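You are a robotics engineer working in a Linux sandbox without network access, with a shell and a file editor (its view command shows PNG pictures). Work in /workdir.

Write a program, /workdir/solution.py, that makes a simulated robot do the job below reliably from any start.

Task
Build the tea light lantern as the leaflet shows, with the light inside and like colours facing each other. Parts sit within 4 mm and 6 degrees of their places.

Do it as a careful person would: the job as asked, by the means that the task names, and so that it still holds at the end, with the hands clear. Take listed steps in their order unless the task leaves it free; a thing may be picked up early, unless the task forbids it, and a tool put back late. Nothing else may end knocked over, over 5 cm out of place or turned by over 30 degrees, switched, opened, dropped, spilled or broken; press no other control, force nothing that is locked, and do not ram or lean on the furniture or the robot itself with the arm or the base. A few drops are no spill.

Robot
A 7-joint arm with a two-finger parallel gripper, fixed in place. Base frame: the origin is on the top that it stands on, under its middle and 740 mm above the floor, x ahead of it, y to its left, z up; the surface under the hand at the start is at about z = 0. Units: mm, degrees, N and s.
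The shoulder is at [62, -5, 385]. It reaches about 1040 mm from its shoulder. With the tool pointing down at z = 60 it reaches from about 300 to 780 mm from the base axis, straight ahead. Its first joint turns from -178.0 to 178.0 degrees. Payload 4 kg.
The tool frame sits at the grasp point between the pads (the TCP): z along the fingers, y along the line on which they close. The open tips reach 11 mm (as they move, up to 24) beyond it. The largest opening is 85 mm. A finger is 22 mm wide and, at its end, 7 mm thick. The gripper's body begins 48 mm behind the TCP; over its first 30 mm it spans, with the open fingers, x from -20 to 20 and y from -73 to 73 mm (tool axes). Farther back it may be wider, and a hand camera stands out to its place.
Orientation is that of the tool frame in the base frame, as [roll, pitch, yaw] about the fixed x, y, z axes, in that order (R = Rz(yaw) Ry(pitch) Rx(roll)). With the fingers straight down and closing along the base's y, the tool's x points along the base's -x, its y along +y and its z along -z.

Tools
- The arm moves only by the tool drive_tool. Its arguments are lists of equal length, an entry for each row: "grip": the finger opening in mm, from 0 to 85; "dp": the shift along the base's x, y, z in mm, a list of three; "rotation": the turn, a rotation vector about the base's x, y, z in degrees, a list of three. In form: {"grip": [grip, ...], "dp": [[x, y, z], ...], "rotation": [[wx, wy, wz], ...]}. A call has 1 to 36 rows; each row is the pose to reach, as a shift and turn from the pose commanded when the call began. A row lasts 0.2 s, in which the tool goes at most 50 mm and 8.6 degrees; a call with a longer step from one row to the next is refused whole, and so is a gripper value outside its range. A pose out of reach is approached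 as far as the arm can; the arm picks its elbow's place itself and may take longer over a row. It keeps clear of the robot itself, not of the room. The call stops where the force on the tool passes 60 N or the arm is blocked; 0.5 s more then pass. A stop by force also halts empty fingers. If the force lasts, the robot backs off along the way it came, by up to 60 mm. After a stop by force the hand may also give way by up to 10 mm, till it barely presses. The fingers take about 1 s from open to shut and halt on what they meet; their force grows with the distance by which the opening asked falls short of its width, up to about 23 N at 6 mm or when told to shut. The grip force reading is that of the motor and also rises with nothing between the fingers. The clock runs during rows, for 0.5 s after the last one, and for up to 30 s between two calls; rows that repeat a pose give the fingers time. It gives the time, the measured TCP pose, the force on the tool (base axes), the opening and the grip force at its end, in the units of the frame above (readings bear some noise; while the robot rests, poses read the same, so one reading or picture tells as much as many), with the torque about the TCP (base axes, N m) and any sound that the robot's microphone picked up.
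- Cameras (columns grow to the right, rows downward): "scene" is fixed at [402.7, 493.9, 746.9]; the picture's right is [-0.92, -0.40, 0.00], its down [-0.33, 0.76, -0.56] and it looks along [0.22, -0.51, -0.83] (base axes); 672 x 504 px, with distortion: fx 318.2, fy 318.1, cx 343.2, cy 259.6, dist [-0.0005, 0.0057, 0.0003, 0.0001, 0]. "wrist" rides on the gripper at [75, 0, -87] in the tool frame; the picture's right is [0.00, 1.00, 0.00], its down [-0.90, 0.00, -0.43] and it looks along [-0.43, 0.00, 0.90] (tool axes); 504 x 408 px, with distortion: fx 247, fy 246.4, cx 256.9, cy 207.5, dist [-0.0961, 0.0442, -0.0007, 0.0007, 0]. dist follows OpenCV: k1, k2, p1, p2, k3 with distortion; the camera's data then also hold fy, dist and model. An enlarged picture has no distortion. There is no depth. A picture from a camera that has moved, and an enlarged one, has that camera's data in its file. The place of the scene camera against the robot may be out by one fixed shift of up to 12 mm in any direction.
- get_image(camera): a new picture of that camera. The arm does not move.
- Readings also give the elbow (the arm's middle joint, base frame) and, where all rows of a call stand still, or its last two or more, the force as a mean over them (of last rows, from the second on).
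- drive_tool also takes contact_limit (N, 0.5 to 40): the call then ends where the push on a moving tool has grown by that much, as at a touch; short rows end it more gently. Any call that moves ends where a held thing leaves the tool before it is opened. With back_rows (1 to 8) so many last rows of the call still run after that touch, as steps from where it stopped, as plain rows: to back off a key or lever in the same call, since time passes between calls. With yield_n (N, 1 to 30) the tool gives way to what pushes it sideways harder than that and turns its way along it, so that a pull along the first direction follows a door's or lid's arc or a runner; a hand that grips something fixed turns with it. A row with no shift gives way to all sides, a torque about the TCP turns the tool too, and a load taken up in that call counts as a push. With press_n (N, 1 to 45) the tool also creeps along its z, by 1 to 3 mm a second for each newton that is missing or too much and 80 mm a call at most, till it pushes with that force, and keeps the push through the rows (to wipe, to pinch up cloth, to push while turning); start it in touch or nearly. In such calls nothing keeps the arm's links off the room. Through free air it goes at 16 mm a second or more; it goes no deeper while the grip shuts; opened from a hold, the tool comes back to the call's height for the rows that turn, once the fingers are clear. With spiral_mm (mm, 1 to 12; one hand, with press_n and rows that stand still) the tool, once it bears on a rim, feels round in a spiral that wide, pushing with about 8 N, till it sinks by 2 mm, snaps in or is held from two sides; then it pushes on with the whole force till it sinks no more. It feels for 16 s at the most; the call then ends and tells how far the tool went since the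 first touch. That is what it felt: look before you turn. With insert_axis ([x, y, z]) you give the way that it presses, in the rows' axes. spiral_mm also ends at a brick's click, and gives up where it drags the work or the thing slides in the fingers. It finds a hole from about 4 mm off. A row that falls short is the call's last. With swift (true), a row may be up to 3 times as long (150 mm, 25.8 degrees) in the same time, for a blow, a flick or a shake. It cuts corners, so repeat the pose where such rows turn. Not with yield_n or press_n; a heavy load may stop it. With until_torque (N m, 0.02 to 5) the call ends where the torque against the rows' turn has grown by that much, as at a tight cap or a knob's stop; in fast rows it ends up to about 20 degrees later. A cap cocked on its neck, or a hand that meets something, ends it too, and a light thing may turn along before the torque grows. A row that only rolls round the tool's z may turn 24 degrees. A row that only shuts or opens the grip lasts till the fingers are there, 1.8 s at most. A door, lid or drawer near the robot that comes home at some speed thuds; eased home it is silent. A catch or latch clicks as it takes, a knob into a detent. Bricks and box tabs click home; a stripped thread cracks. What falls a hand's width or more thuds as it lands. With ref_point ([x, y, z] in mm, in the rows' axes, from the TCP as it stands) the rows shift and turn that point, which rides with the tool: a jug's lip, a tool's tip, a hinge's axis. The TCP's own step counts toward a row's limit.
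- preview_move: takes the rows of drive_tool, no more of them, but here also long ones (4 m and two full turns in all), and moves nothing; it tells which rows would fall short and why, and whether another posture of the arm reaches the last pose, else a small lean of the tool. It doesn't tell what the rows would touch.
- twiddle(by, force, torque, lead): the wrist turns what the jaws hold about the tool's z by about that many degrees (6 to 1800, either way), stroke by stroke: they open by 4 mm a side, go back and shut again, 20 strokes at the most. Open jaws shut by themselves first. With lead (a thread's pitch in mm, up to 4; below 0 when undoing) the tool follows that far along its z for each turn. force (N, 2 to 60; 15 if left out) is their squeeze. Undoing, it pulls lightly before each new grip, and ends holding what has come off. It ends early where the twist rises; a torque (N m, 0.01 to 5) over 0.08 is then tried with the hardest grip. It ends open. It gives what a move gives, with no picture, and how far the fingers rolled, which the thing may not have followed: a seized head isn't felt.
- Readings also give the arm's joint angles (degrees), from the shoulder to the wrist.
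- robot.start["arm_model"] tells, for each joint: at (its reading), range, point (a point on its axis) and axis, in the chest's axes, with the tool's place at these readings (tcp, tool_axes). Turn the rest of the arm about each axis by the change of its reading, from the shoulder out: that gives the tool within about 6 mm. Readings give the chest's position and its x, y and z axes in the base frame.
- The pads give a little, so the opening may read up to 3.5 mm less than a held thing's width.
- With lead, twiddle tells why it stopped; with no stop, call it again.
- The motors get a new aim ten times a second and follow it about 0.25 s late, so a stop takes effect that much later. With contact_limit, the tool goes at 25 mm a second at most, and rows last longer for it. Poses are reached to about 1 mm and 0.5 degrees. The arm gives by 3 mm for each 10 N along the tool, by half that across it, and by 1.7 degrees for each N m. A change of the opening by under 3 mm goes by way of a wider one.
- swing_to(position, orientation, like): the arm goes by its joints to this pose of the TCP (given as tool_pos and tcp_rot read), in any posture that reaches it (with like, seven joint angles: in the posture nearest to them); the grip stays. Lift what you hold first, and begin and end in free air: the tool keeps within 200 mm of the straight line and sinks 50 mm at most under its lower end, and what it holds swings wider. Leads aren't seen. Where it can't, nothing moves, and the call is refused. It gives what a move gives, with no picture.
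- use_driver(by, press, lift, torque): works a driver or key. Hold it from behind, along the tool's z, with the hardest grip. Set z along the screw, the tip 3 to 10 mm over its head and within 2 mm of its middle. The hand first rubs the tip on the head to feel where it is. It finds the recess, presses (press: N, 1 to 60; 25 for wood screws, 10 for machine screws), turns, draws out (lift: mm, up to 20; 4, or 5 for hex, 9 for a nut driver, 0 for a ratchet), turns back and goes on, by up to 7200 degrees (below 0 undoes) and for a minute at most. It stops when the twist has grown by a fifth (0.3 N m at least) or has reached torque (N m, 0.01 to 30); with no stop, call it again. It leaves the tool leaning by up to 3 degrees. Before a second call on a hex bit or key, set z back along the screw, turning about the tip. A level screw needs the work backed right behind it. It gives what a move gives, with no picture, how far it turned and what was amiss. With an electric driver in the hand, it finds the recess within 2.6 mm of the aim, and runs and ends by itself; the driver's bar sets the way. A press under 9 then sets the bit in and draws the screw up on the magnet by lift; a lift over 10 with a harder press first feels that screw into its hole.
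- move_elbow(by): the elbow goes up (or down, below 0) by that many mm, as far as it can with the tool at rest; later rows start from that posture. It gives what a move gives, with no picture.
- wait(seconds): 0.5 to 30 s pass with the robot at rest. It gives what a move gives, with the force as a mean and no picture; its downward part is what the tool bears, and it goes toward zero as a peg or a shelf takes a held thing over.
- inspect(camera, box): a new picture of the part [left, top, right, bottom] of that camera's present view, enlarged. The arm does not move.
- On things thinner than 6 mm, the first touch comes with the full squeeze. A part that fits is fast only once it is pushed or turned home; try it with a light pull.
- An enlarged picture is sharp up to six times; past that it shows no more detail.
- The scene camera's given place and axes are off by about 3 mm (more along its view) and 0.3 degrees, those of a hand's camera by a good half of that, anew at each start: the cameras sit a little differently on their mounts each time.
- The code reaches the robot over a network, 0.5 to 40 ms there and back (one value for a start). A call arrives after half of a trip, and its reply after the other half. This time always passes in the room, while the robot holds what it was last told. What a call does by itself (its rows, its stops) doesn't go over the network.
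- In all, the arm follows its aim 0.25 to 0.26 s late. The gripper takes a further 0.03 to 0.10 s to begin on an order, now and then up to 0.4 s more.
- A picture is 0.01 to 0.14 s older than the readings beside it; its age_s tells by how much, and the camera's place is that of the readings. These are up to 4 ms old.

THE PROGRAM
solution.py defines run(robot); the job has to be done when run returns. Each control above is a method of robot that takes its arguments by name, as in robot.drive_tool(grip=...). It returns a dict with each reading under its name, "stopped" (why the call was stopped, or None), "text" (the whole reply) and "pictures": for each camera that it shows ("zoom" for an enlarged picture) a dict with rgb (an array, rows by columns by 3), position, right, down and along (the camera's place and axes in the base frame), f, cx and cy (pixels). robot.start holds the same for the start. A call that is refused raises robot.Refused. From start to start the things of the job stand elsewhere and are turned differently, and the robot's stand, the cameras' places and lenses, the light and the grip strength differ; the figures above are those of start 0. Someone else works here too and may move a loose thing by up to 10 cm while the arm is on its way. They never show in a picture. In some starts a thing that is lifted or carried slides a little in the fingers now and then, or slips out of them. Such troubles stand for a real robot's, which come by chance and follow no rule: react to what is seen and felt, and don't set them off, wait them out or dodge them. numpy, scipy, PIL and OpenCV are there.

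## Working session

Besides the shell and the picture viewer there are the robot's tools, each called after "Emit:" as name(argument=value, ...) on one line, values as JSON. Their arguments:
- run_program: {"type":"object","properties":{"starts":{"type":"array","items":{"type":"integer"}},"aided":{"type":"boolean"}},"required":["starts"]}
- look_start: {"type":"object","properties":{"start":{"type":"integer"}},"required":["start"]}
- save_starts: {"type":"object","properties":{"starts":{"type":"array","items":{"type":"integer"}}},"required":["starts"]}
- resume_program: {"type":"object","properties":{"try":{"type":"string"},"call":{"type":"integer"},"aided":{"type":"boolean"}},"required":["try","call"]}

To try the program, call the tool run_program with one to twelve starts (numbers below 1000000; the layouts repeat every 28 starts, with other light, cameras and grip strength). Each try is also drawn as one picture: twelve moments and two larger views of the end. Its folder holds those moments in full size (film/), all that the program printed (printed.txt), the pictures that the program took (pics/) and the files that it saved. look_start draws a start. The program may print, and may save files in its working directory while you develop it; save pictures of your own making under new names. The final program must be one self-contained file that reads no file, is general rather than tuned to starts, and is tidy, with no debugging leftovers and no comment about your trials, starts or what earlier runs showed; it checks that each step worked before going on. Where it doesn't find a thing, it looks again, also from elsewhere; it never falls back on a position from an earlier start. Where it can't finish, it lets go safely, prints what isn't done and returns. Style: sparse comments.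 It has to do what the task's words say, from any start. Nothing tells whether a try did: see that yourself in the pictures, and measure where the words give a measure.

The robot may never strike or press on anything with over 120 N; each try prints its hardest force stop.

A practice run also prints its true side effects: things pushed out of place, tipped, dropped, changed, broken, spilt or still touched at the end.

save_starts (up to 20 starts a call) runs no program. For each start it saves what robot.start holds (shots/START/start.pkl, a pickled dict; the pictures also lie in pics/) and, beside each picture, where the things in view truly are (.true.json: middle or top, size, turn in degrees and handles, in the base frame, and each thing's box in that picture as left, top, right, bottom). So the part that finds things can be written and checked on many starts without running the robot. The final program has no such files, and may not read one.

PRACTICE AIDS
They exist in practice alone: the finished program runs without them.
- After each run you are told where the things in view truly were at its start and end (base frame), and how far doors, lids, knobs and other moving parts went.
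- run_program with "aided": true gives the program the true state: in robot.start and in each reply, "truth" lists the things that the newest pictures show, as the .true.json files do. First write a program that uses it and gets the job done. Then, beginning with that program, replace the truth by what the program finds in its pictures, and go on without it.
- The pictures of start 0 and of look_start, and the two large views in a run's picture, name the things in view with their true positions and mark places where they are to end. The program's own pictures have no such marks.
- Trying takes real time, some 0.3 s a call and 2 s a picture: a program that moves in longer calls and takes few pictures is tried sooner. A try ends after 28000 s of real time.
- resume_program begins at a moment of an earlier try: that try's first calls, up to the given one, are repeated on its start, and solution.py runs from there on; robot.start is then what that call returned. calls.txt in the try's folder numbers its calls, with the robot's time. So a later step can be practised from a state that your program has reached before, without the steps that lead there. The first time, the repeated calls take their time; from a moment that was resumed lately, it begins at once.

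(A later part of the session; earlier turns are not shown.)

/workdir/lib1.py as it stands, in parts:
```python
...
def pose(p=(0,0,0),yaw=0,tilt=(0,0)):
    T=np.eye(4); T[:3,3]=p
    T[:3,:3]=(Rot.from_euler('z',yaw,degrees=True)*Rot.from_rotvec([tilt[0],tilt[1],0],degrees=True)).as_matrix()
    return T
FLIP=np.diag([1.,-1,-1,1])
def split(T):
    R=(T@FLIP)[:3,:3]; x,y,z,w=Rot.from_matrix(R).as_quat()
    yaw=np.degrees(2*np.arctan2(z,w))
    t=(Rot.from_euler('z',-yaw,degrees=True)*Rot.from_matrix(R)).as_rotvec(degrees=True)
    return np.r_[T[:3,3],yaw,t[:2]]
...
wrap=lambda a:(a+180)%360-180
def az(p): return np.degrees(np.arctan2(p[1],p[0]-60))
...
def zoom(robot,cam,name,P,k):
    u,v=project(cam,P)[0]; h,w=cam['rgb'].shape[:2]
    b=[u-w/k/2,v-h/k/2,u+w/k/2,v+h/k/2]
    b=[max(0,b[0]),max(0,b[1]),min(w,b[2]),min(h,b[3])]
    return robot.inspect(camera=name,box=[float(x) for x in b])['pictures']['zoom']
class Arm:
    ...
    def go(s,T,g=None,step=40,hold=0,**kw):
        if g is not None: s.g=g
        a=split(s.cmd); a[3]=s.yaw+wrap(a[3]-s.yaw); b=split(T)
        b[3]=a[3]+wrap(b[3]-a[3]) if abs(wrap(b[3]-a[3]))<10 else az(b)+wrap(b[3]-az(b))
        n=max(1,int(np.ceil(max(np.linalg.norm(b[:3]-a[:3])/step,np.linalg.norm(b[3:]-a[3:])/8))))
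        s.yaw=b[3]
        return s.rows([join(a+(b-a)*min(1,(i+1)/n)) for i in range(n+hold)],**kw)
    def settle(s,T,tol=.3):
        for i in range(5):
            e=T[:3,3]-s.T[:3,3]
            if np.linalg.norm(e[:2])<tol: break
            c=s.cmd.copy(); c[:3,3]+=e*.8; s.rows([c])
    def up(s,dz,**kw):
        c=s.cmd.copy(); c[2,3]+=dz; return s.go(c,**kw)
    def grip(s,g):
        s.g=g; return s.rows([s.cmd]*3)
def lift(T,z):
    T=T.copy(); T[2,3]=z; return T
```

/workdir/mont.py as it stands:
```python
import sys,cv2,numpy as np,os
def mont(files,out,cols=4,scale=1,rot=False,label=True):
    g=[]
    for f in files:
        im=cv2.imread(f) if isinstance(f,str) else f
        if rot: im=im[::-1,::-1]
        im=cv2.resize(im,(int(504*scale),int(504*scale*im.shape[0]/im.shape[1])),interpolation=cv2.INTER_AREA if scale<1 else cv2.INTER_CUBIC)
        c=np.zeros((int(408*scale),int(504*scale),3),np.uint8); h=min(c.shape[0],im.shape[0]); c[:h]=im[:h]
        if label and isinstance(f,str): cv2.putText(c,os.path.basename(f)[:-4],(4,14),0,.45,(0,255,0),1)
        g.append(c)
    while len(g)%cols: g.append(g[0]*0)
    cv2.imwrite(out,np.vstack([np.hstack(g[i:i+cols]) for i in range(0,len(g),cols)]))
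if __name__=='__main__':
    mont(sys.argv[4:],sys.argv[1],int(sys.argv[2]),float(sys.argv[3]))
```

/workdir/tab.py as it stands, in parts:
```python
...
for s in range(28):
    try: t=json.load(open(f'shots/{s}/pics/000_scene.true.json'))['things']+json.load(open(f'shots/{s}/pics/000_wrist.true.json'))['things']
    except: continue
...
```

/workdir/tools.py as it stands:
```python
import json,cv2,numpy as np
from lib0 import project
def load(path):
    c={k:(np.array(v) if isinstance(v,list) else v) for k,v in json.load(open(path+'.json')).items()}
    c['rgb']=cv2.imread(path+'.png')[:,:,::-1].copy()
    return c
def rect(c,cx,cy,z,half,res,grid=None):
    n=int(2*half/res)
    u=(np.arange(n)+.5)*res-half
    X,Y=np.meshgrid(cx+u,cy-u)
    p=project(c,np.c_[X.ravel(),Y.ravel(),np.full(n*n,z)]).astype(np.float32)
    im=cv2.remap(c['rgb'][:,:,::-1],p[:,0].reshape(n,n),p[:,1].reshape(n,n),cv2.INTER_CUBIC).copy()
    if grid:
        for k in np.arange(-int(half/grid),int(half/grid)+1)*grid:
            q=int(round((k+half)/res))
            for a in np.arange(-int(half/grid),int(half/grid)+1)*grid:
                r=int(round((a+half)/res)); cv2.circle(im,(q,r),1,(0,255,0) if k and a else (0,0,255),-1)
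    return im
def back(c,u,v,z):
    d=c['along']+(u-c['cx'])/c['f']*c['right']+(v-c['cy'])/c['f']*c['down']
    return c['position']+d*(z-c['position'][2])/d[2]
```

View /workdir/v/a.png

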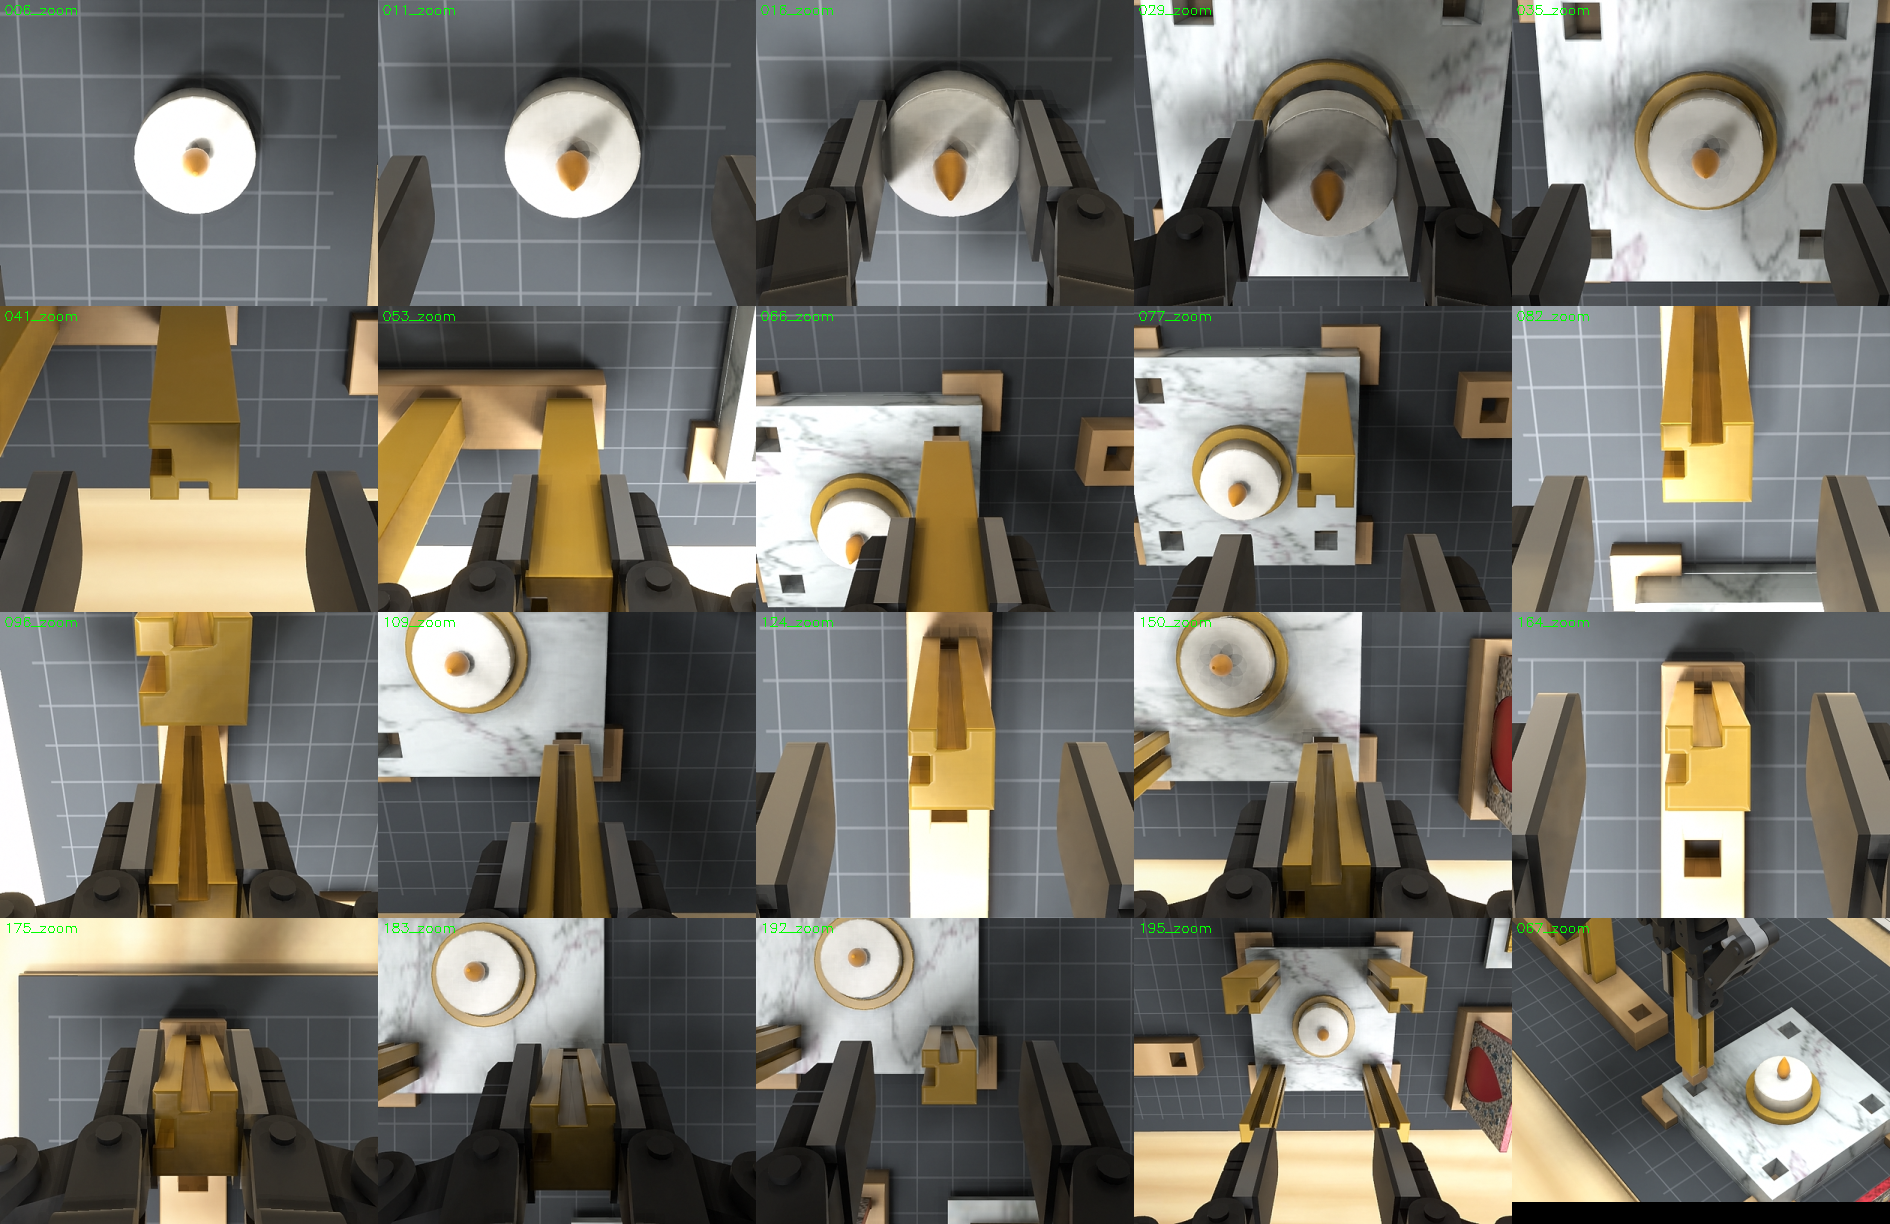

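View /workdir/v/b.png

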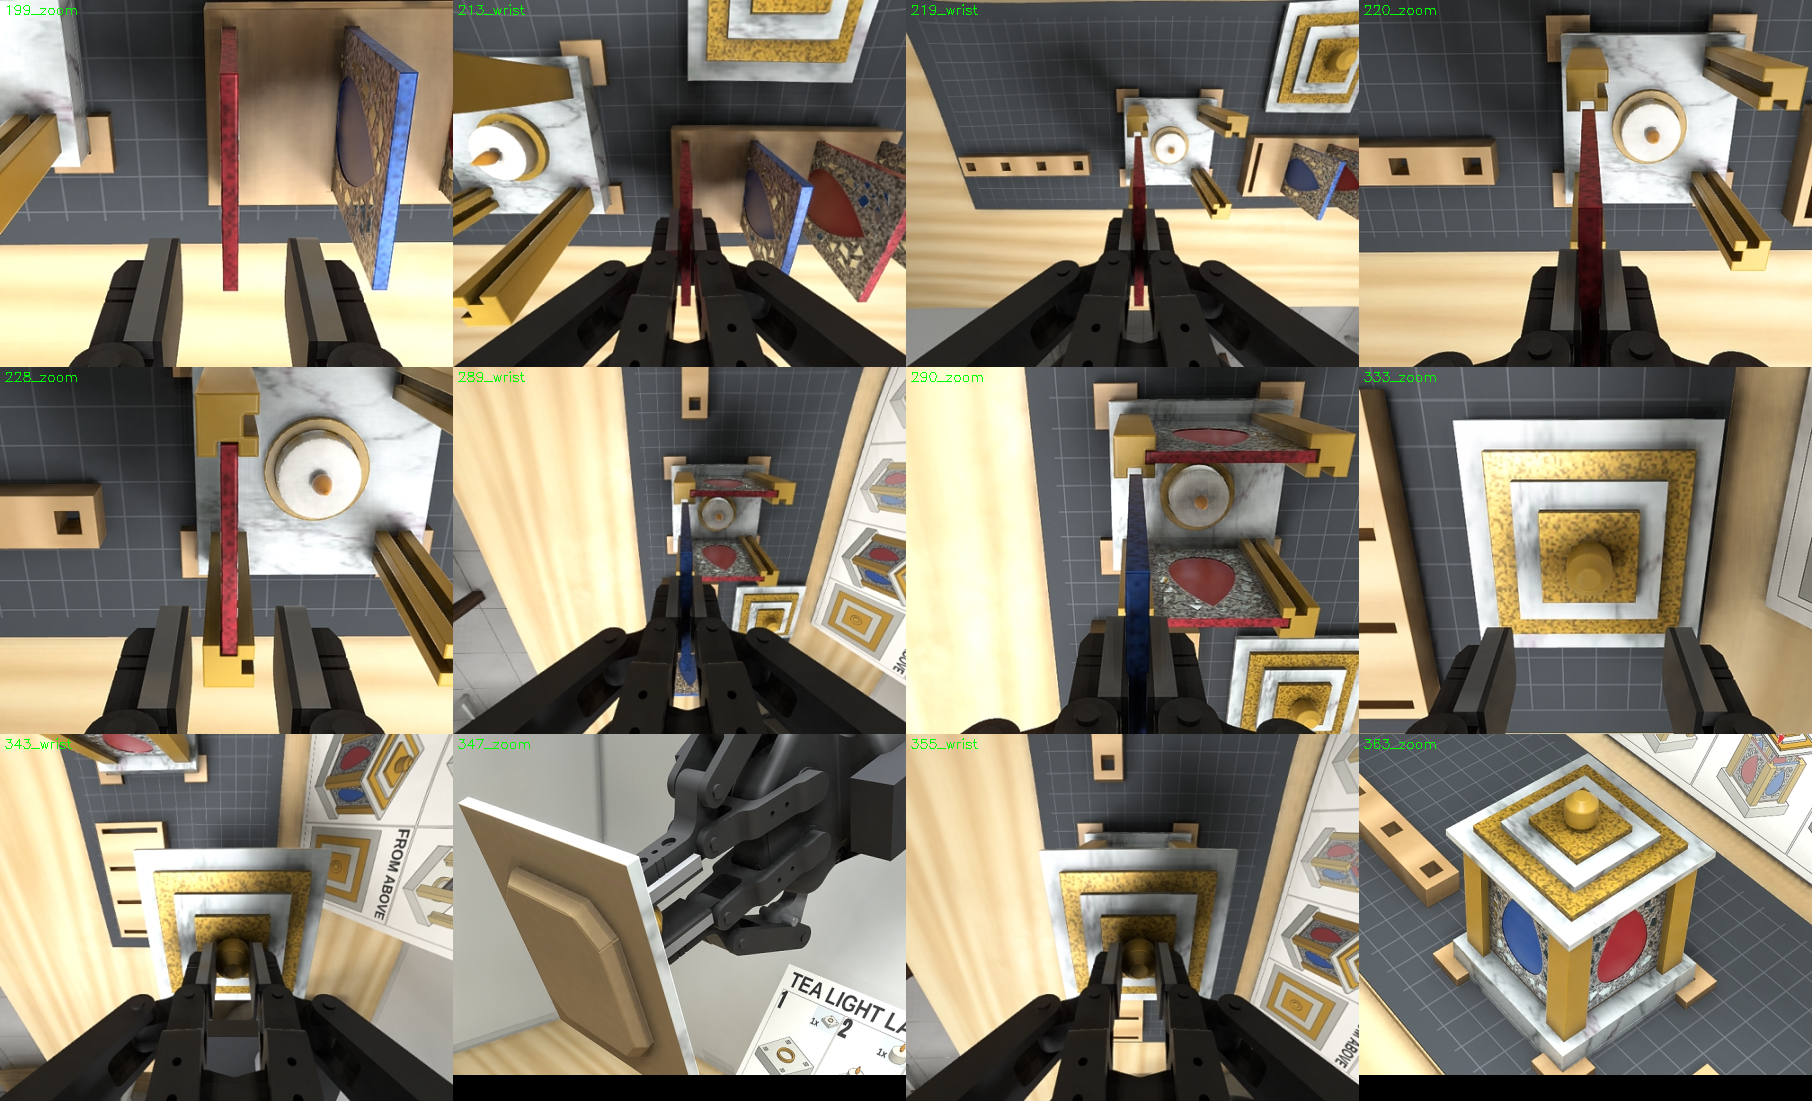

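```bash
cd /workdir; cat > t_geo.py <<'E'
from tools import *
from mont import mont
import os
ims=[]
for s in (0,1,5,8,14,19,23,26):
    c=load(f'shots/{s}/pics/000_scene')
    im=rect(c,0,0,100,450,1.8,50); cv2.putText(im,str(s),(10,30),0,1,(0,0,255),2); ims.append(im)
cv2.imwrite('v/a.png',np.vstack([np.hstack(ims[:4]),np.hstack(ims[4:])]))
np.set_printoptions(precision=1,suppress=True)
def tri(obs):
    A=np.zeros((3,3));b=np.zeros(3)
    for c,u,v in obs:
        d=back(c,u,v,0)-c['position'];d/=np.linalg.norm(d);M=np.eye(3)-np.outer(d,d);A+=M;b+=M@c['position']
    return np.linalg.solve(A,b)
c=load('shots/4/pics/000_scene')
print('leaf',back(c,416,148,265),back(c,589,217,265),back(c,370,248,0),back(c,501,339,0))
c=load('shots/1/pics/000_scene')
print('leaf',back(c,199,67,265),back(c,386,90,265),back(c,214,202,0),back(c,368,217,0),'wall',back(c,105,123,0),back(c,490,190,0))
for s,p in ((4,(328,167)),(6,(300,30)),(9,(295,200)),(12,(409,225)),(14,(300,250)),(17,(265,275))):
    print(s,'wall',back(load(f'shots/{s}/pics/000_scene'),*p,0))
E
python3 t_geo.py
```

```text
leaf [ 755.6 -160.7  265. ] [ 333.3 -167.8  265. ] [750.3 -13.2   0. ] [332.4 -30.2   0. ]
leaf [ 842.9 -182.   265. ] [ 414.6 -171.   265. ] [838.9  -0.3   0. ] [416.9 -18.7   0. ] wall [1279.8 -239.3    0. ] [  92.3 -162.9    0. ]
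4 wall [1277.6 -238.2    0. ]
6 wall [1258.7  -70.7    0. ]
9 wall [1270.9 -183.3    0. ]
12 wall [1269.8 -358.1    0. ]
14 wall [232.4 700.8   0. ]
17 wall [1172.2 -189.5    0. ]
```

View /workdir/v/a.png

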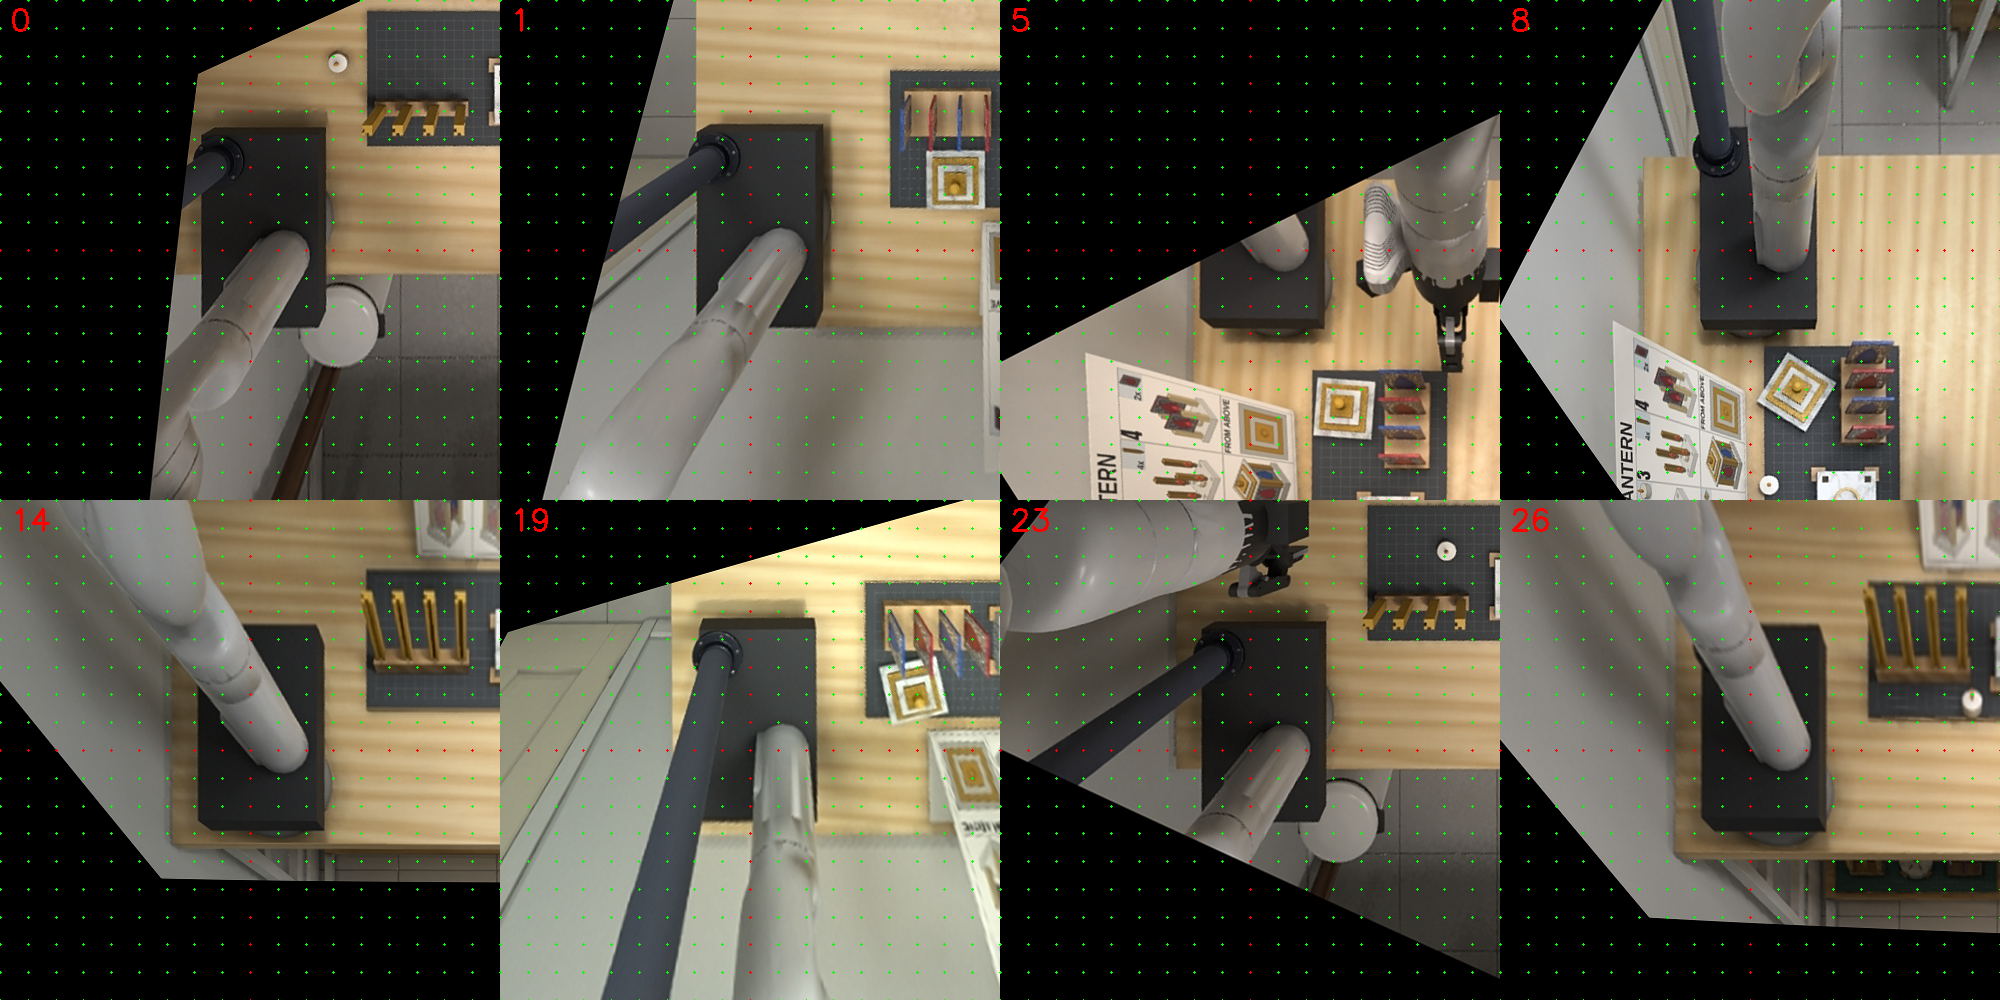

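```bash
cd /workdir; cat > lib2.py <<'E'
import itertools
SHOULDER=np.array([60.,0,385])
inv=np.linalg.inv
def apply(T,P): return np.asarray(P,float)@T[:3,:3].T+T[:3,3]
def tip(gap): return 24-57.15*(.996-np.sqrt(1-(gap/114.3-.088)**2))
def hand_boxes(gap):
    t,h=tip(gap),gap/2
    side=[(-11,11,h,h+8,t-20,t),(-14,14,h,h+18,t-42,t-14),(-20,20,h,h+32,-55,t-38)]
    return side+[(a,b,-d,-c,e,f) for a,b,c,d,e,f in side]+[(-20,20,-73,73,-78,-48),(-38,38,-60,60,-100,-78),(-42,42,-42,42,-350,-100),(50,100,-22,22,-120,-72),(30,90,-50,50,-200,-135),(-70,-35,-22,22,-130,-75)]
def hand_points(gap):
    P=[]
    for b in hand_boxes(gap):
        ax=[np.linspace(b[2*i],b[2*i+1],2+int((b[2*i+1]-b[2*i])/(16 if b[4]>-140 else 30))) for i in range(3)]
        g=np.stack(np.meshgrid(*ax),-1).reshape(-1,3)
        P.append(g[((g==b[::2])|(g==b[1::2])).any(1)])
    return np.vstack(P)
def clearance(P,obst):
    d=1e3
    for T,b in obst:
        Q=apply(inv(T),P); e=np.maximum(np.array(b[::2])-Q,Q-np.array(b[1::2]))
        d=min(d,(np.linalg.norm(np.maximum(e,0),axis=1)+np.minimum(e.max(1),0)).min())
    return d
def strain(T):
    z=T[:3,2]; w=T[:3,3]-309.5*z-SHOULDER; d=np.linalg.norm(w)
    if not 252<d<727 or np.hypot(*w[:2])<150: return np.inf
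    w=w/d; up=np.array([0,0,1.])-w*w[2]; up/=np.linalg.norm(up)
    a=(d*d+420.8**2-314.3**2)/(2*d); fore=(w*(d-a)-up*np.sqrt(420.8**2-a*a))/314.3
    bend=np.degrees(np.arccos(np.clip(fore@z,-1,1)))
    r=abs(wrap(split(T)[3]-az(T[:3,3]-309.5*z)))
    if bend>110 or r>168: return np.inf
    return max(0,d-700)*.7+max(0,280-d)*.5+max(0,bend-95)+max(0,r-110)*.3+r*.01
STAND=[(np.eye(4),(-95,130,-135,225,0,102)),(np.eye(4),(10,110,-50,50,0,440)),(np.eye(4),(-105,-15,120,210,0,900))]
def fixed(K):
    return STAND+[(K,(-67,67,-67,67,0,38)),(K,(108,302,14,46,0,28)),(K,(-288,-112,-12,82,0,24)),(K@pose((0,-192,0),0,(31,0)),(-330,330,-60,0,0,315)),(K,(-900,900,-600,-415,0,1500))]
def plan_round(p,tips,gap,obst,goal,turns):
    pts=hand_points(gap); best=(np.inf,None,None)
    for yaw in range(-180,180,15):
        for t in range(-45,46,5):
            G=pose(p,yaw,(0,t))@FLIP@pose((0,0,-tips(t)))
            c=abs(t)*.6+strain(G)+strain(lift(G,G[2,3]+150))
            if c>=best[0]: continue
            k,tn=min((strain(pose(goal,tn)@pose(-np.array(p))@G),tn) for tn in turns)
            c+=k
            if c>=best[0]: continue
            d=clearance(apply(G,pts),obst)
            c+=max(0,20-d)**2*.15
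            if c<best[0]: best=(c,G,tn,d,yaw,t)
    print('plan',best[0],best[2:])
    return best[1],best[2]
def plan_flat(src,dst,yaws,rise):
    best=(np.inf,None)
    for yaw in yaws:
        for t in range(-45,46,5):
            g=pose((0,0,0),yaw,(0,t))@FLIP
            c=abs(t)*.6+sum(strain(pose((0,0,dz))@T@g) for T,dz in ((src,0),(src,rise),(dst,0),(dst,130)))
            if c<best[0]: best=(c,g,yaw,t)
    return best
E
cat lib1.py lib2.py > solution.py; cat >> solution.py <<'E'
def run(robot):
    a=Arm(robot)
    H=lambda p,yaw,t=0: pose(p,yaw,(0,t))@FLIP
    def pic(P=None,k=2):
        o=robot.get_image(camera='wrist'); c=o['pictures']['wrist']
        if P is not None: zoom(robot,c,'wrist',P,k)
        return o['truth']['things'] if isinstance(o['truth'],dict) else o['truth']
    def near(tr,name,p):
        L=[t for t in tr if name in t['name']]
        if not L: return None
        return min(L,key=lambda t:np.linalg.norm(np.array(t['centre'])-p))
    def rep(tag,tr,name,p):
        t=near(tr,name,p)
        print('#',tag,a.o['time'],'gap',a.o['finger_gap'],None if t is None else (np.array(t['centre'])-p,t['yaw'],t['tilt']))
        return t is not None and np.linalg.norm(np.array(t['centre'])-p)<15
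    tr=robot.start['truth']; tr=tr['things'] if isinstance(tr,dict) else tr
    red=[t for t in tr if 'red w' in t['name']]; posts=[t for t in tr if 'post' in t['name']]
    yaw=posts[0]['yaw']; K=pose(posts[0]['centre'][:2]+[0],yaw)@pose((-125,-30,0)); C=K[:3,3]
    light=near(tr,'tea light',C); roof=near(tr,'roof',C)
    a.go(lift(a.cmd,380))
    ys=min((yaw+90,yaw-90),key=lambda y:abs(wrap(y-az(C))))
    a.go(H(C+[0,0,350],ys)); tr=pic()
    for u in (-110,110):
        a.go(H(apply(K,(u,0,300)),ys)); tr=pic()
    obst=fixed(K)+[(K,(116+53*i,134+53*i,21,39,0,128)) for i in range(4)]+[(K,(-128-50*i,-122-50*i,-2,72,0,107)) for i in range(4)]
    p=np.array(light['centre'],float); 
    for k in range(3):
        G,tn=plan_round(p-[0,0,7],lambda t:22.5-6+11*abs(np.tan(np.radians(t))),60,obst+[(pose(roof['centre'][:2]+[0],roof['yaw']),(-58,58,-58,58,0,40))],C+[0,0,45],range(-180,180,30))
        a.go(lift(G,230),g=60); a.go(lift(G,150)); tr=pic(p,3); t=near(tr,'tea light',p); rep('light seen',tr,'tea light',p)
        if t is None or np.linalg.norm(t['centre']-p)<2: break
        p=np.array(t['centre'],float)
    a.go(lift(G,G[2,3]+30)); rep('light near',pic(p,3),'tea light',p); a.go(G,contact_limit=5); a.grip(0)
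    a.go(lift(G,200)); rel=apply(inv(G),p); rep('light up',pic(apply(a.T,rel),2.5),'tea light',apply(a.T,rel))
    D=pose(C+[0,0,52],tn)@pose(-p)@G
    a.go(lift(D,200)); a.go(lift(D,D[2,3]+12)); a.settle(lift(D,D[2,3]+12),.5); ok=rep('light over',pic(apply(a.T,rel),2.5),'tea light',apply(a.T,rel))
    if ok: a.up(-15,step=2,contact_limit=4)
    a.grip(55); a.up(60); rep('light in',pic(C+[0,0,50],3),'tea light',C+[0,0,52]); a.up(100)
    socks=[K@pose((0,0,0),90*k)@pose((-42,-42,117.5)) for k in range(4)]
    src=[K@pose((125+53*i,30,113)) for i in range(4)]
    pl=[[plan_flat(s,d,(0,90,180,270),60) for d in socks] for s in src]
    perm=min(itertools.permutations(range(4)),key=lambda q:sum(pl[i][q[i]][0] for i in range(4)))
    for i in range(4):
        c,g,y,t=pl[i][perm[i]]; print('# POST',i,perm[i],c,y,t)
        G=src[i]@g; D=socks[perm[i]]@g; p=G[:3,3]; rel=apply(inv(G),p-[0,0,43.5])
        a.go(lift(G,190),g=40); a.go(lift(G,165)); rep('seen',pic(p+[0,0,15],3),'post',p-[0,0,43.5]); a.go(G,contact_limit=5); a.settle(G,.5); a.grip(0)
        a.up(25,step=5); rep('up',pic(),'post',apply(a.T,rel)); a.go(lift(G,175)); a.go(lift(G,255)@np.eye(4) if strain(lift(G,255))<1e3 else pose((C-p)*[.3,.3,0])@lift(G,255))
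        a.go(lift(D,255)); a.go(lift(D,146)); a.settle(lift(D,146),.5); ok=rep('over',pic(D[:3,3]-[0,0,20],2),'post',apply(a.T,rel))
        if ok: a.up(-32,step=2,contact_limit=6)
        a.grip(35); a.go(lift(D,200)); rep('in',pic(),'post',D[:3,3]-[0,0,43.5])
    a.go(H(C+[0,0,230],ys)); pic(C+[0,0,134],2)
    for i,k in [(0,0),(2,2),(1,1),(3,3)]:
        S=K@pose((-125-50*i,35,102),90)
        c,g,y,t,dst=min((plan_flat(S,dst,(0,180),60)+(dst,) for dst in (K@pose((0,0,0),90*k)@pose((-42,0,126.5),f) for f in (90,-90))),key=lambda e:e[0]); print('# PANEL',i,c,y,t)
        G=S@g; D=dst@g; p=G[:3,3]; rel=apply(inv(G),p-[0,0,44.5])
        a.go(lift(G,190),g=25); a.go(lift(G,160)); rep('seen',pic(p,2),'window',p-[0,0,44.5]); a.go(G,contact_limit=5); a.settle(G,.5); a.grip(0)
        a.up(25,step=5); rep('up',pic(),'window',apply(a.T,rel)); a.go(lift(G,160)); a.go(lift(G,255) if strain(lift(G,255))<1e3 else pose((C-p)*[.3,.3,0])@lift(G,255))
        a.go(lift(D,255)); a.go(lift(D,236)); a.settle(lift(D,236),.5); ok=rep('over',pic(D[:3,3]+[0,0,50],1.6),'window',apply(a.T,rel))
        if ok:
            if not a.up(-20,step=2,contact_limit=4)['stopped']: a.up(-92,step=5,contact_limit=8)
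        a.grip(20); a.up(70); rep('in',pic(),'window',D[:3,3]-[0,0,44.5])
    p=np.array(roof['centre'],float); ry=roof['yaw']
    for k in range(3):
        G,tn=plan_round(p+[0,0,17],lambda t:24-7+11*abs(np.tan(np.radians(t))),45,fixed(K)+[(K,(-52,52,-52,52,0,134))],C+[0,0,166],[yaw-ry+90*j for j in range(4)])
        a.go(lift(G,230),g=45); a.go(lift(G,150)); tr=pic(p,1.8); t=near(tr,'roof',p); rep('roof seen',tr,'roof',p)
        if t is None or np.linalg.norm(t['centre']-p)<2: break
        p=np.array(t['centre'],float); ry=t['yaw']
    a.go(lift(G,G[2,3]+30)); rep('roof near',pic(),'roof',p); a.go(G,contact_limit=5); a.grip(0)
    a.go(lift(G,220)); rel=apply(inv(G),p); rep('roof up',pic(),'roof',apply(a.T,rel))
    D=pose(C+[0,0,149],tn)@pose(-p)@G
    a.go(lift(D,220)); a.go(lift(D,D[2,3]+16)); a.settle(lift(D,D[2,3]+16),.5); ok=rep('roof over',pic(),'roof',apply(a.T,rel))
    if ok: a.up(-20,step=2,contact_limit=8)
    a.grip(45); a.up(80); rep('roof in',pic(C+[0,0,140],2),'roof',C+[0,0,149])
E
```

```text
(no output)
```

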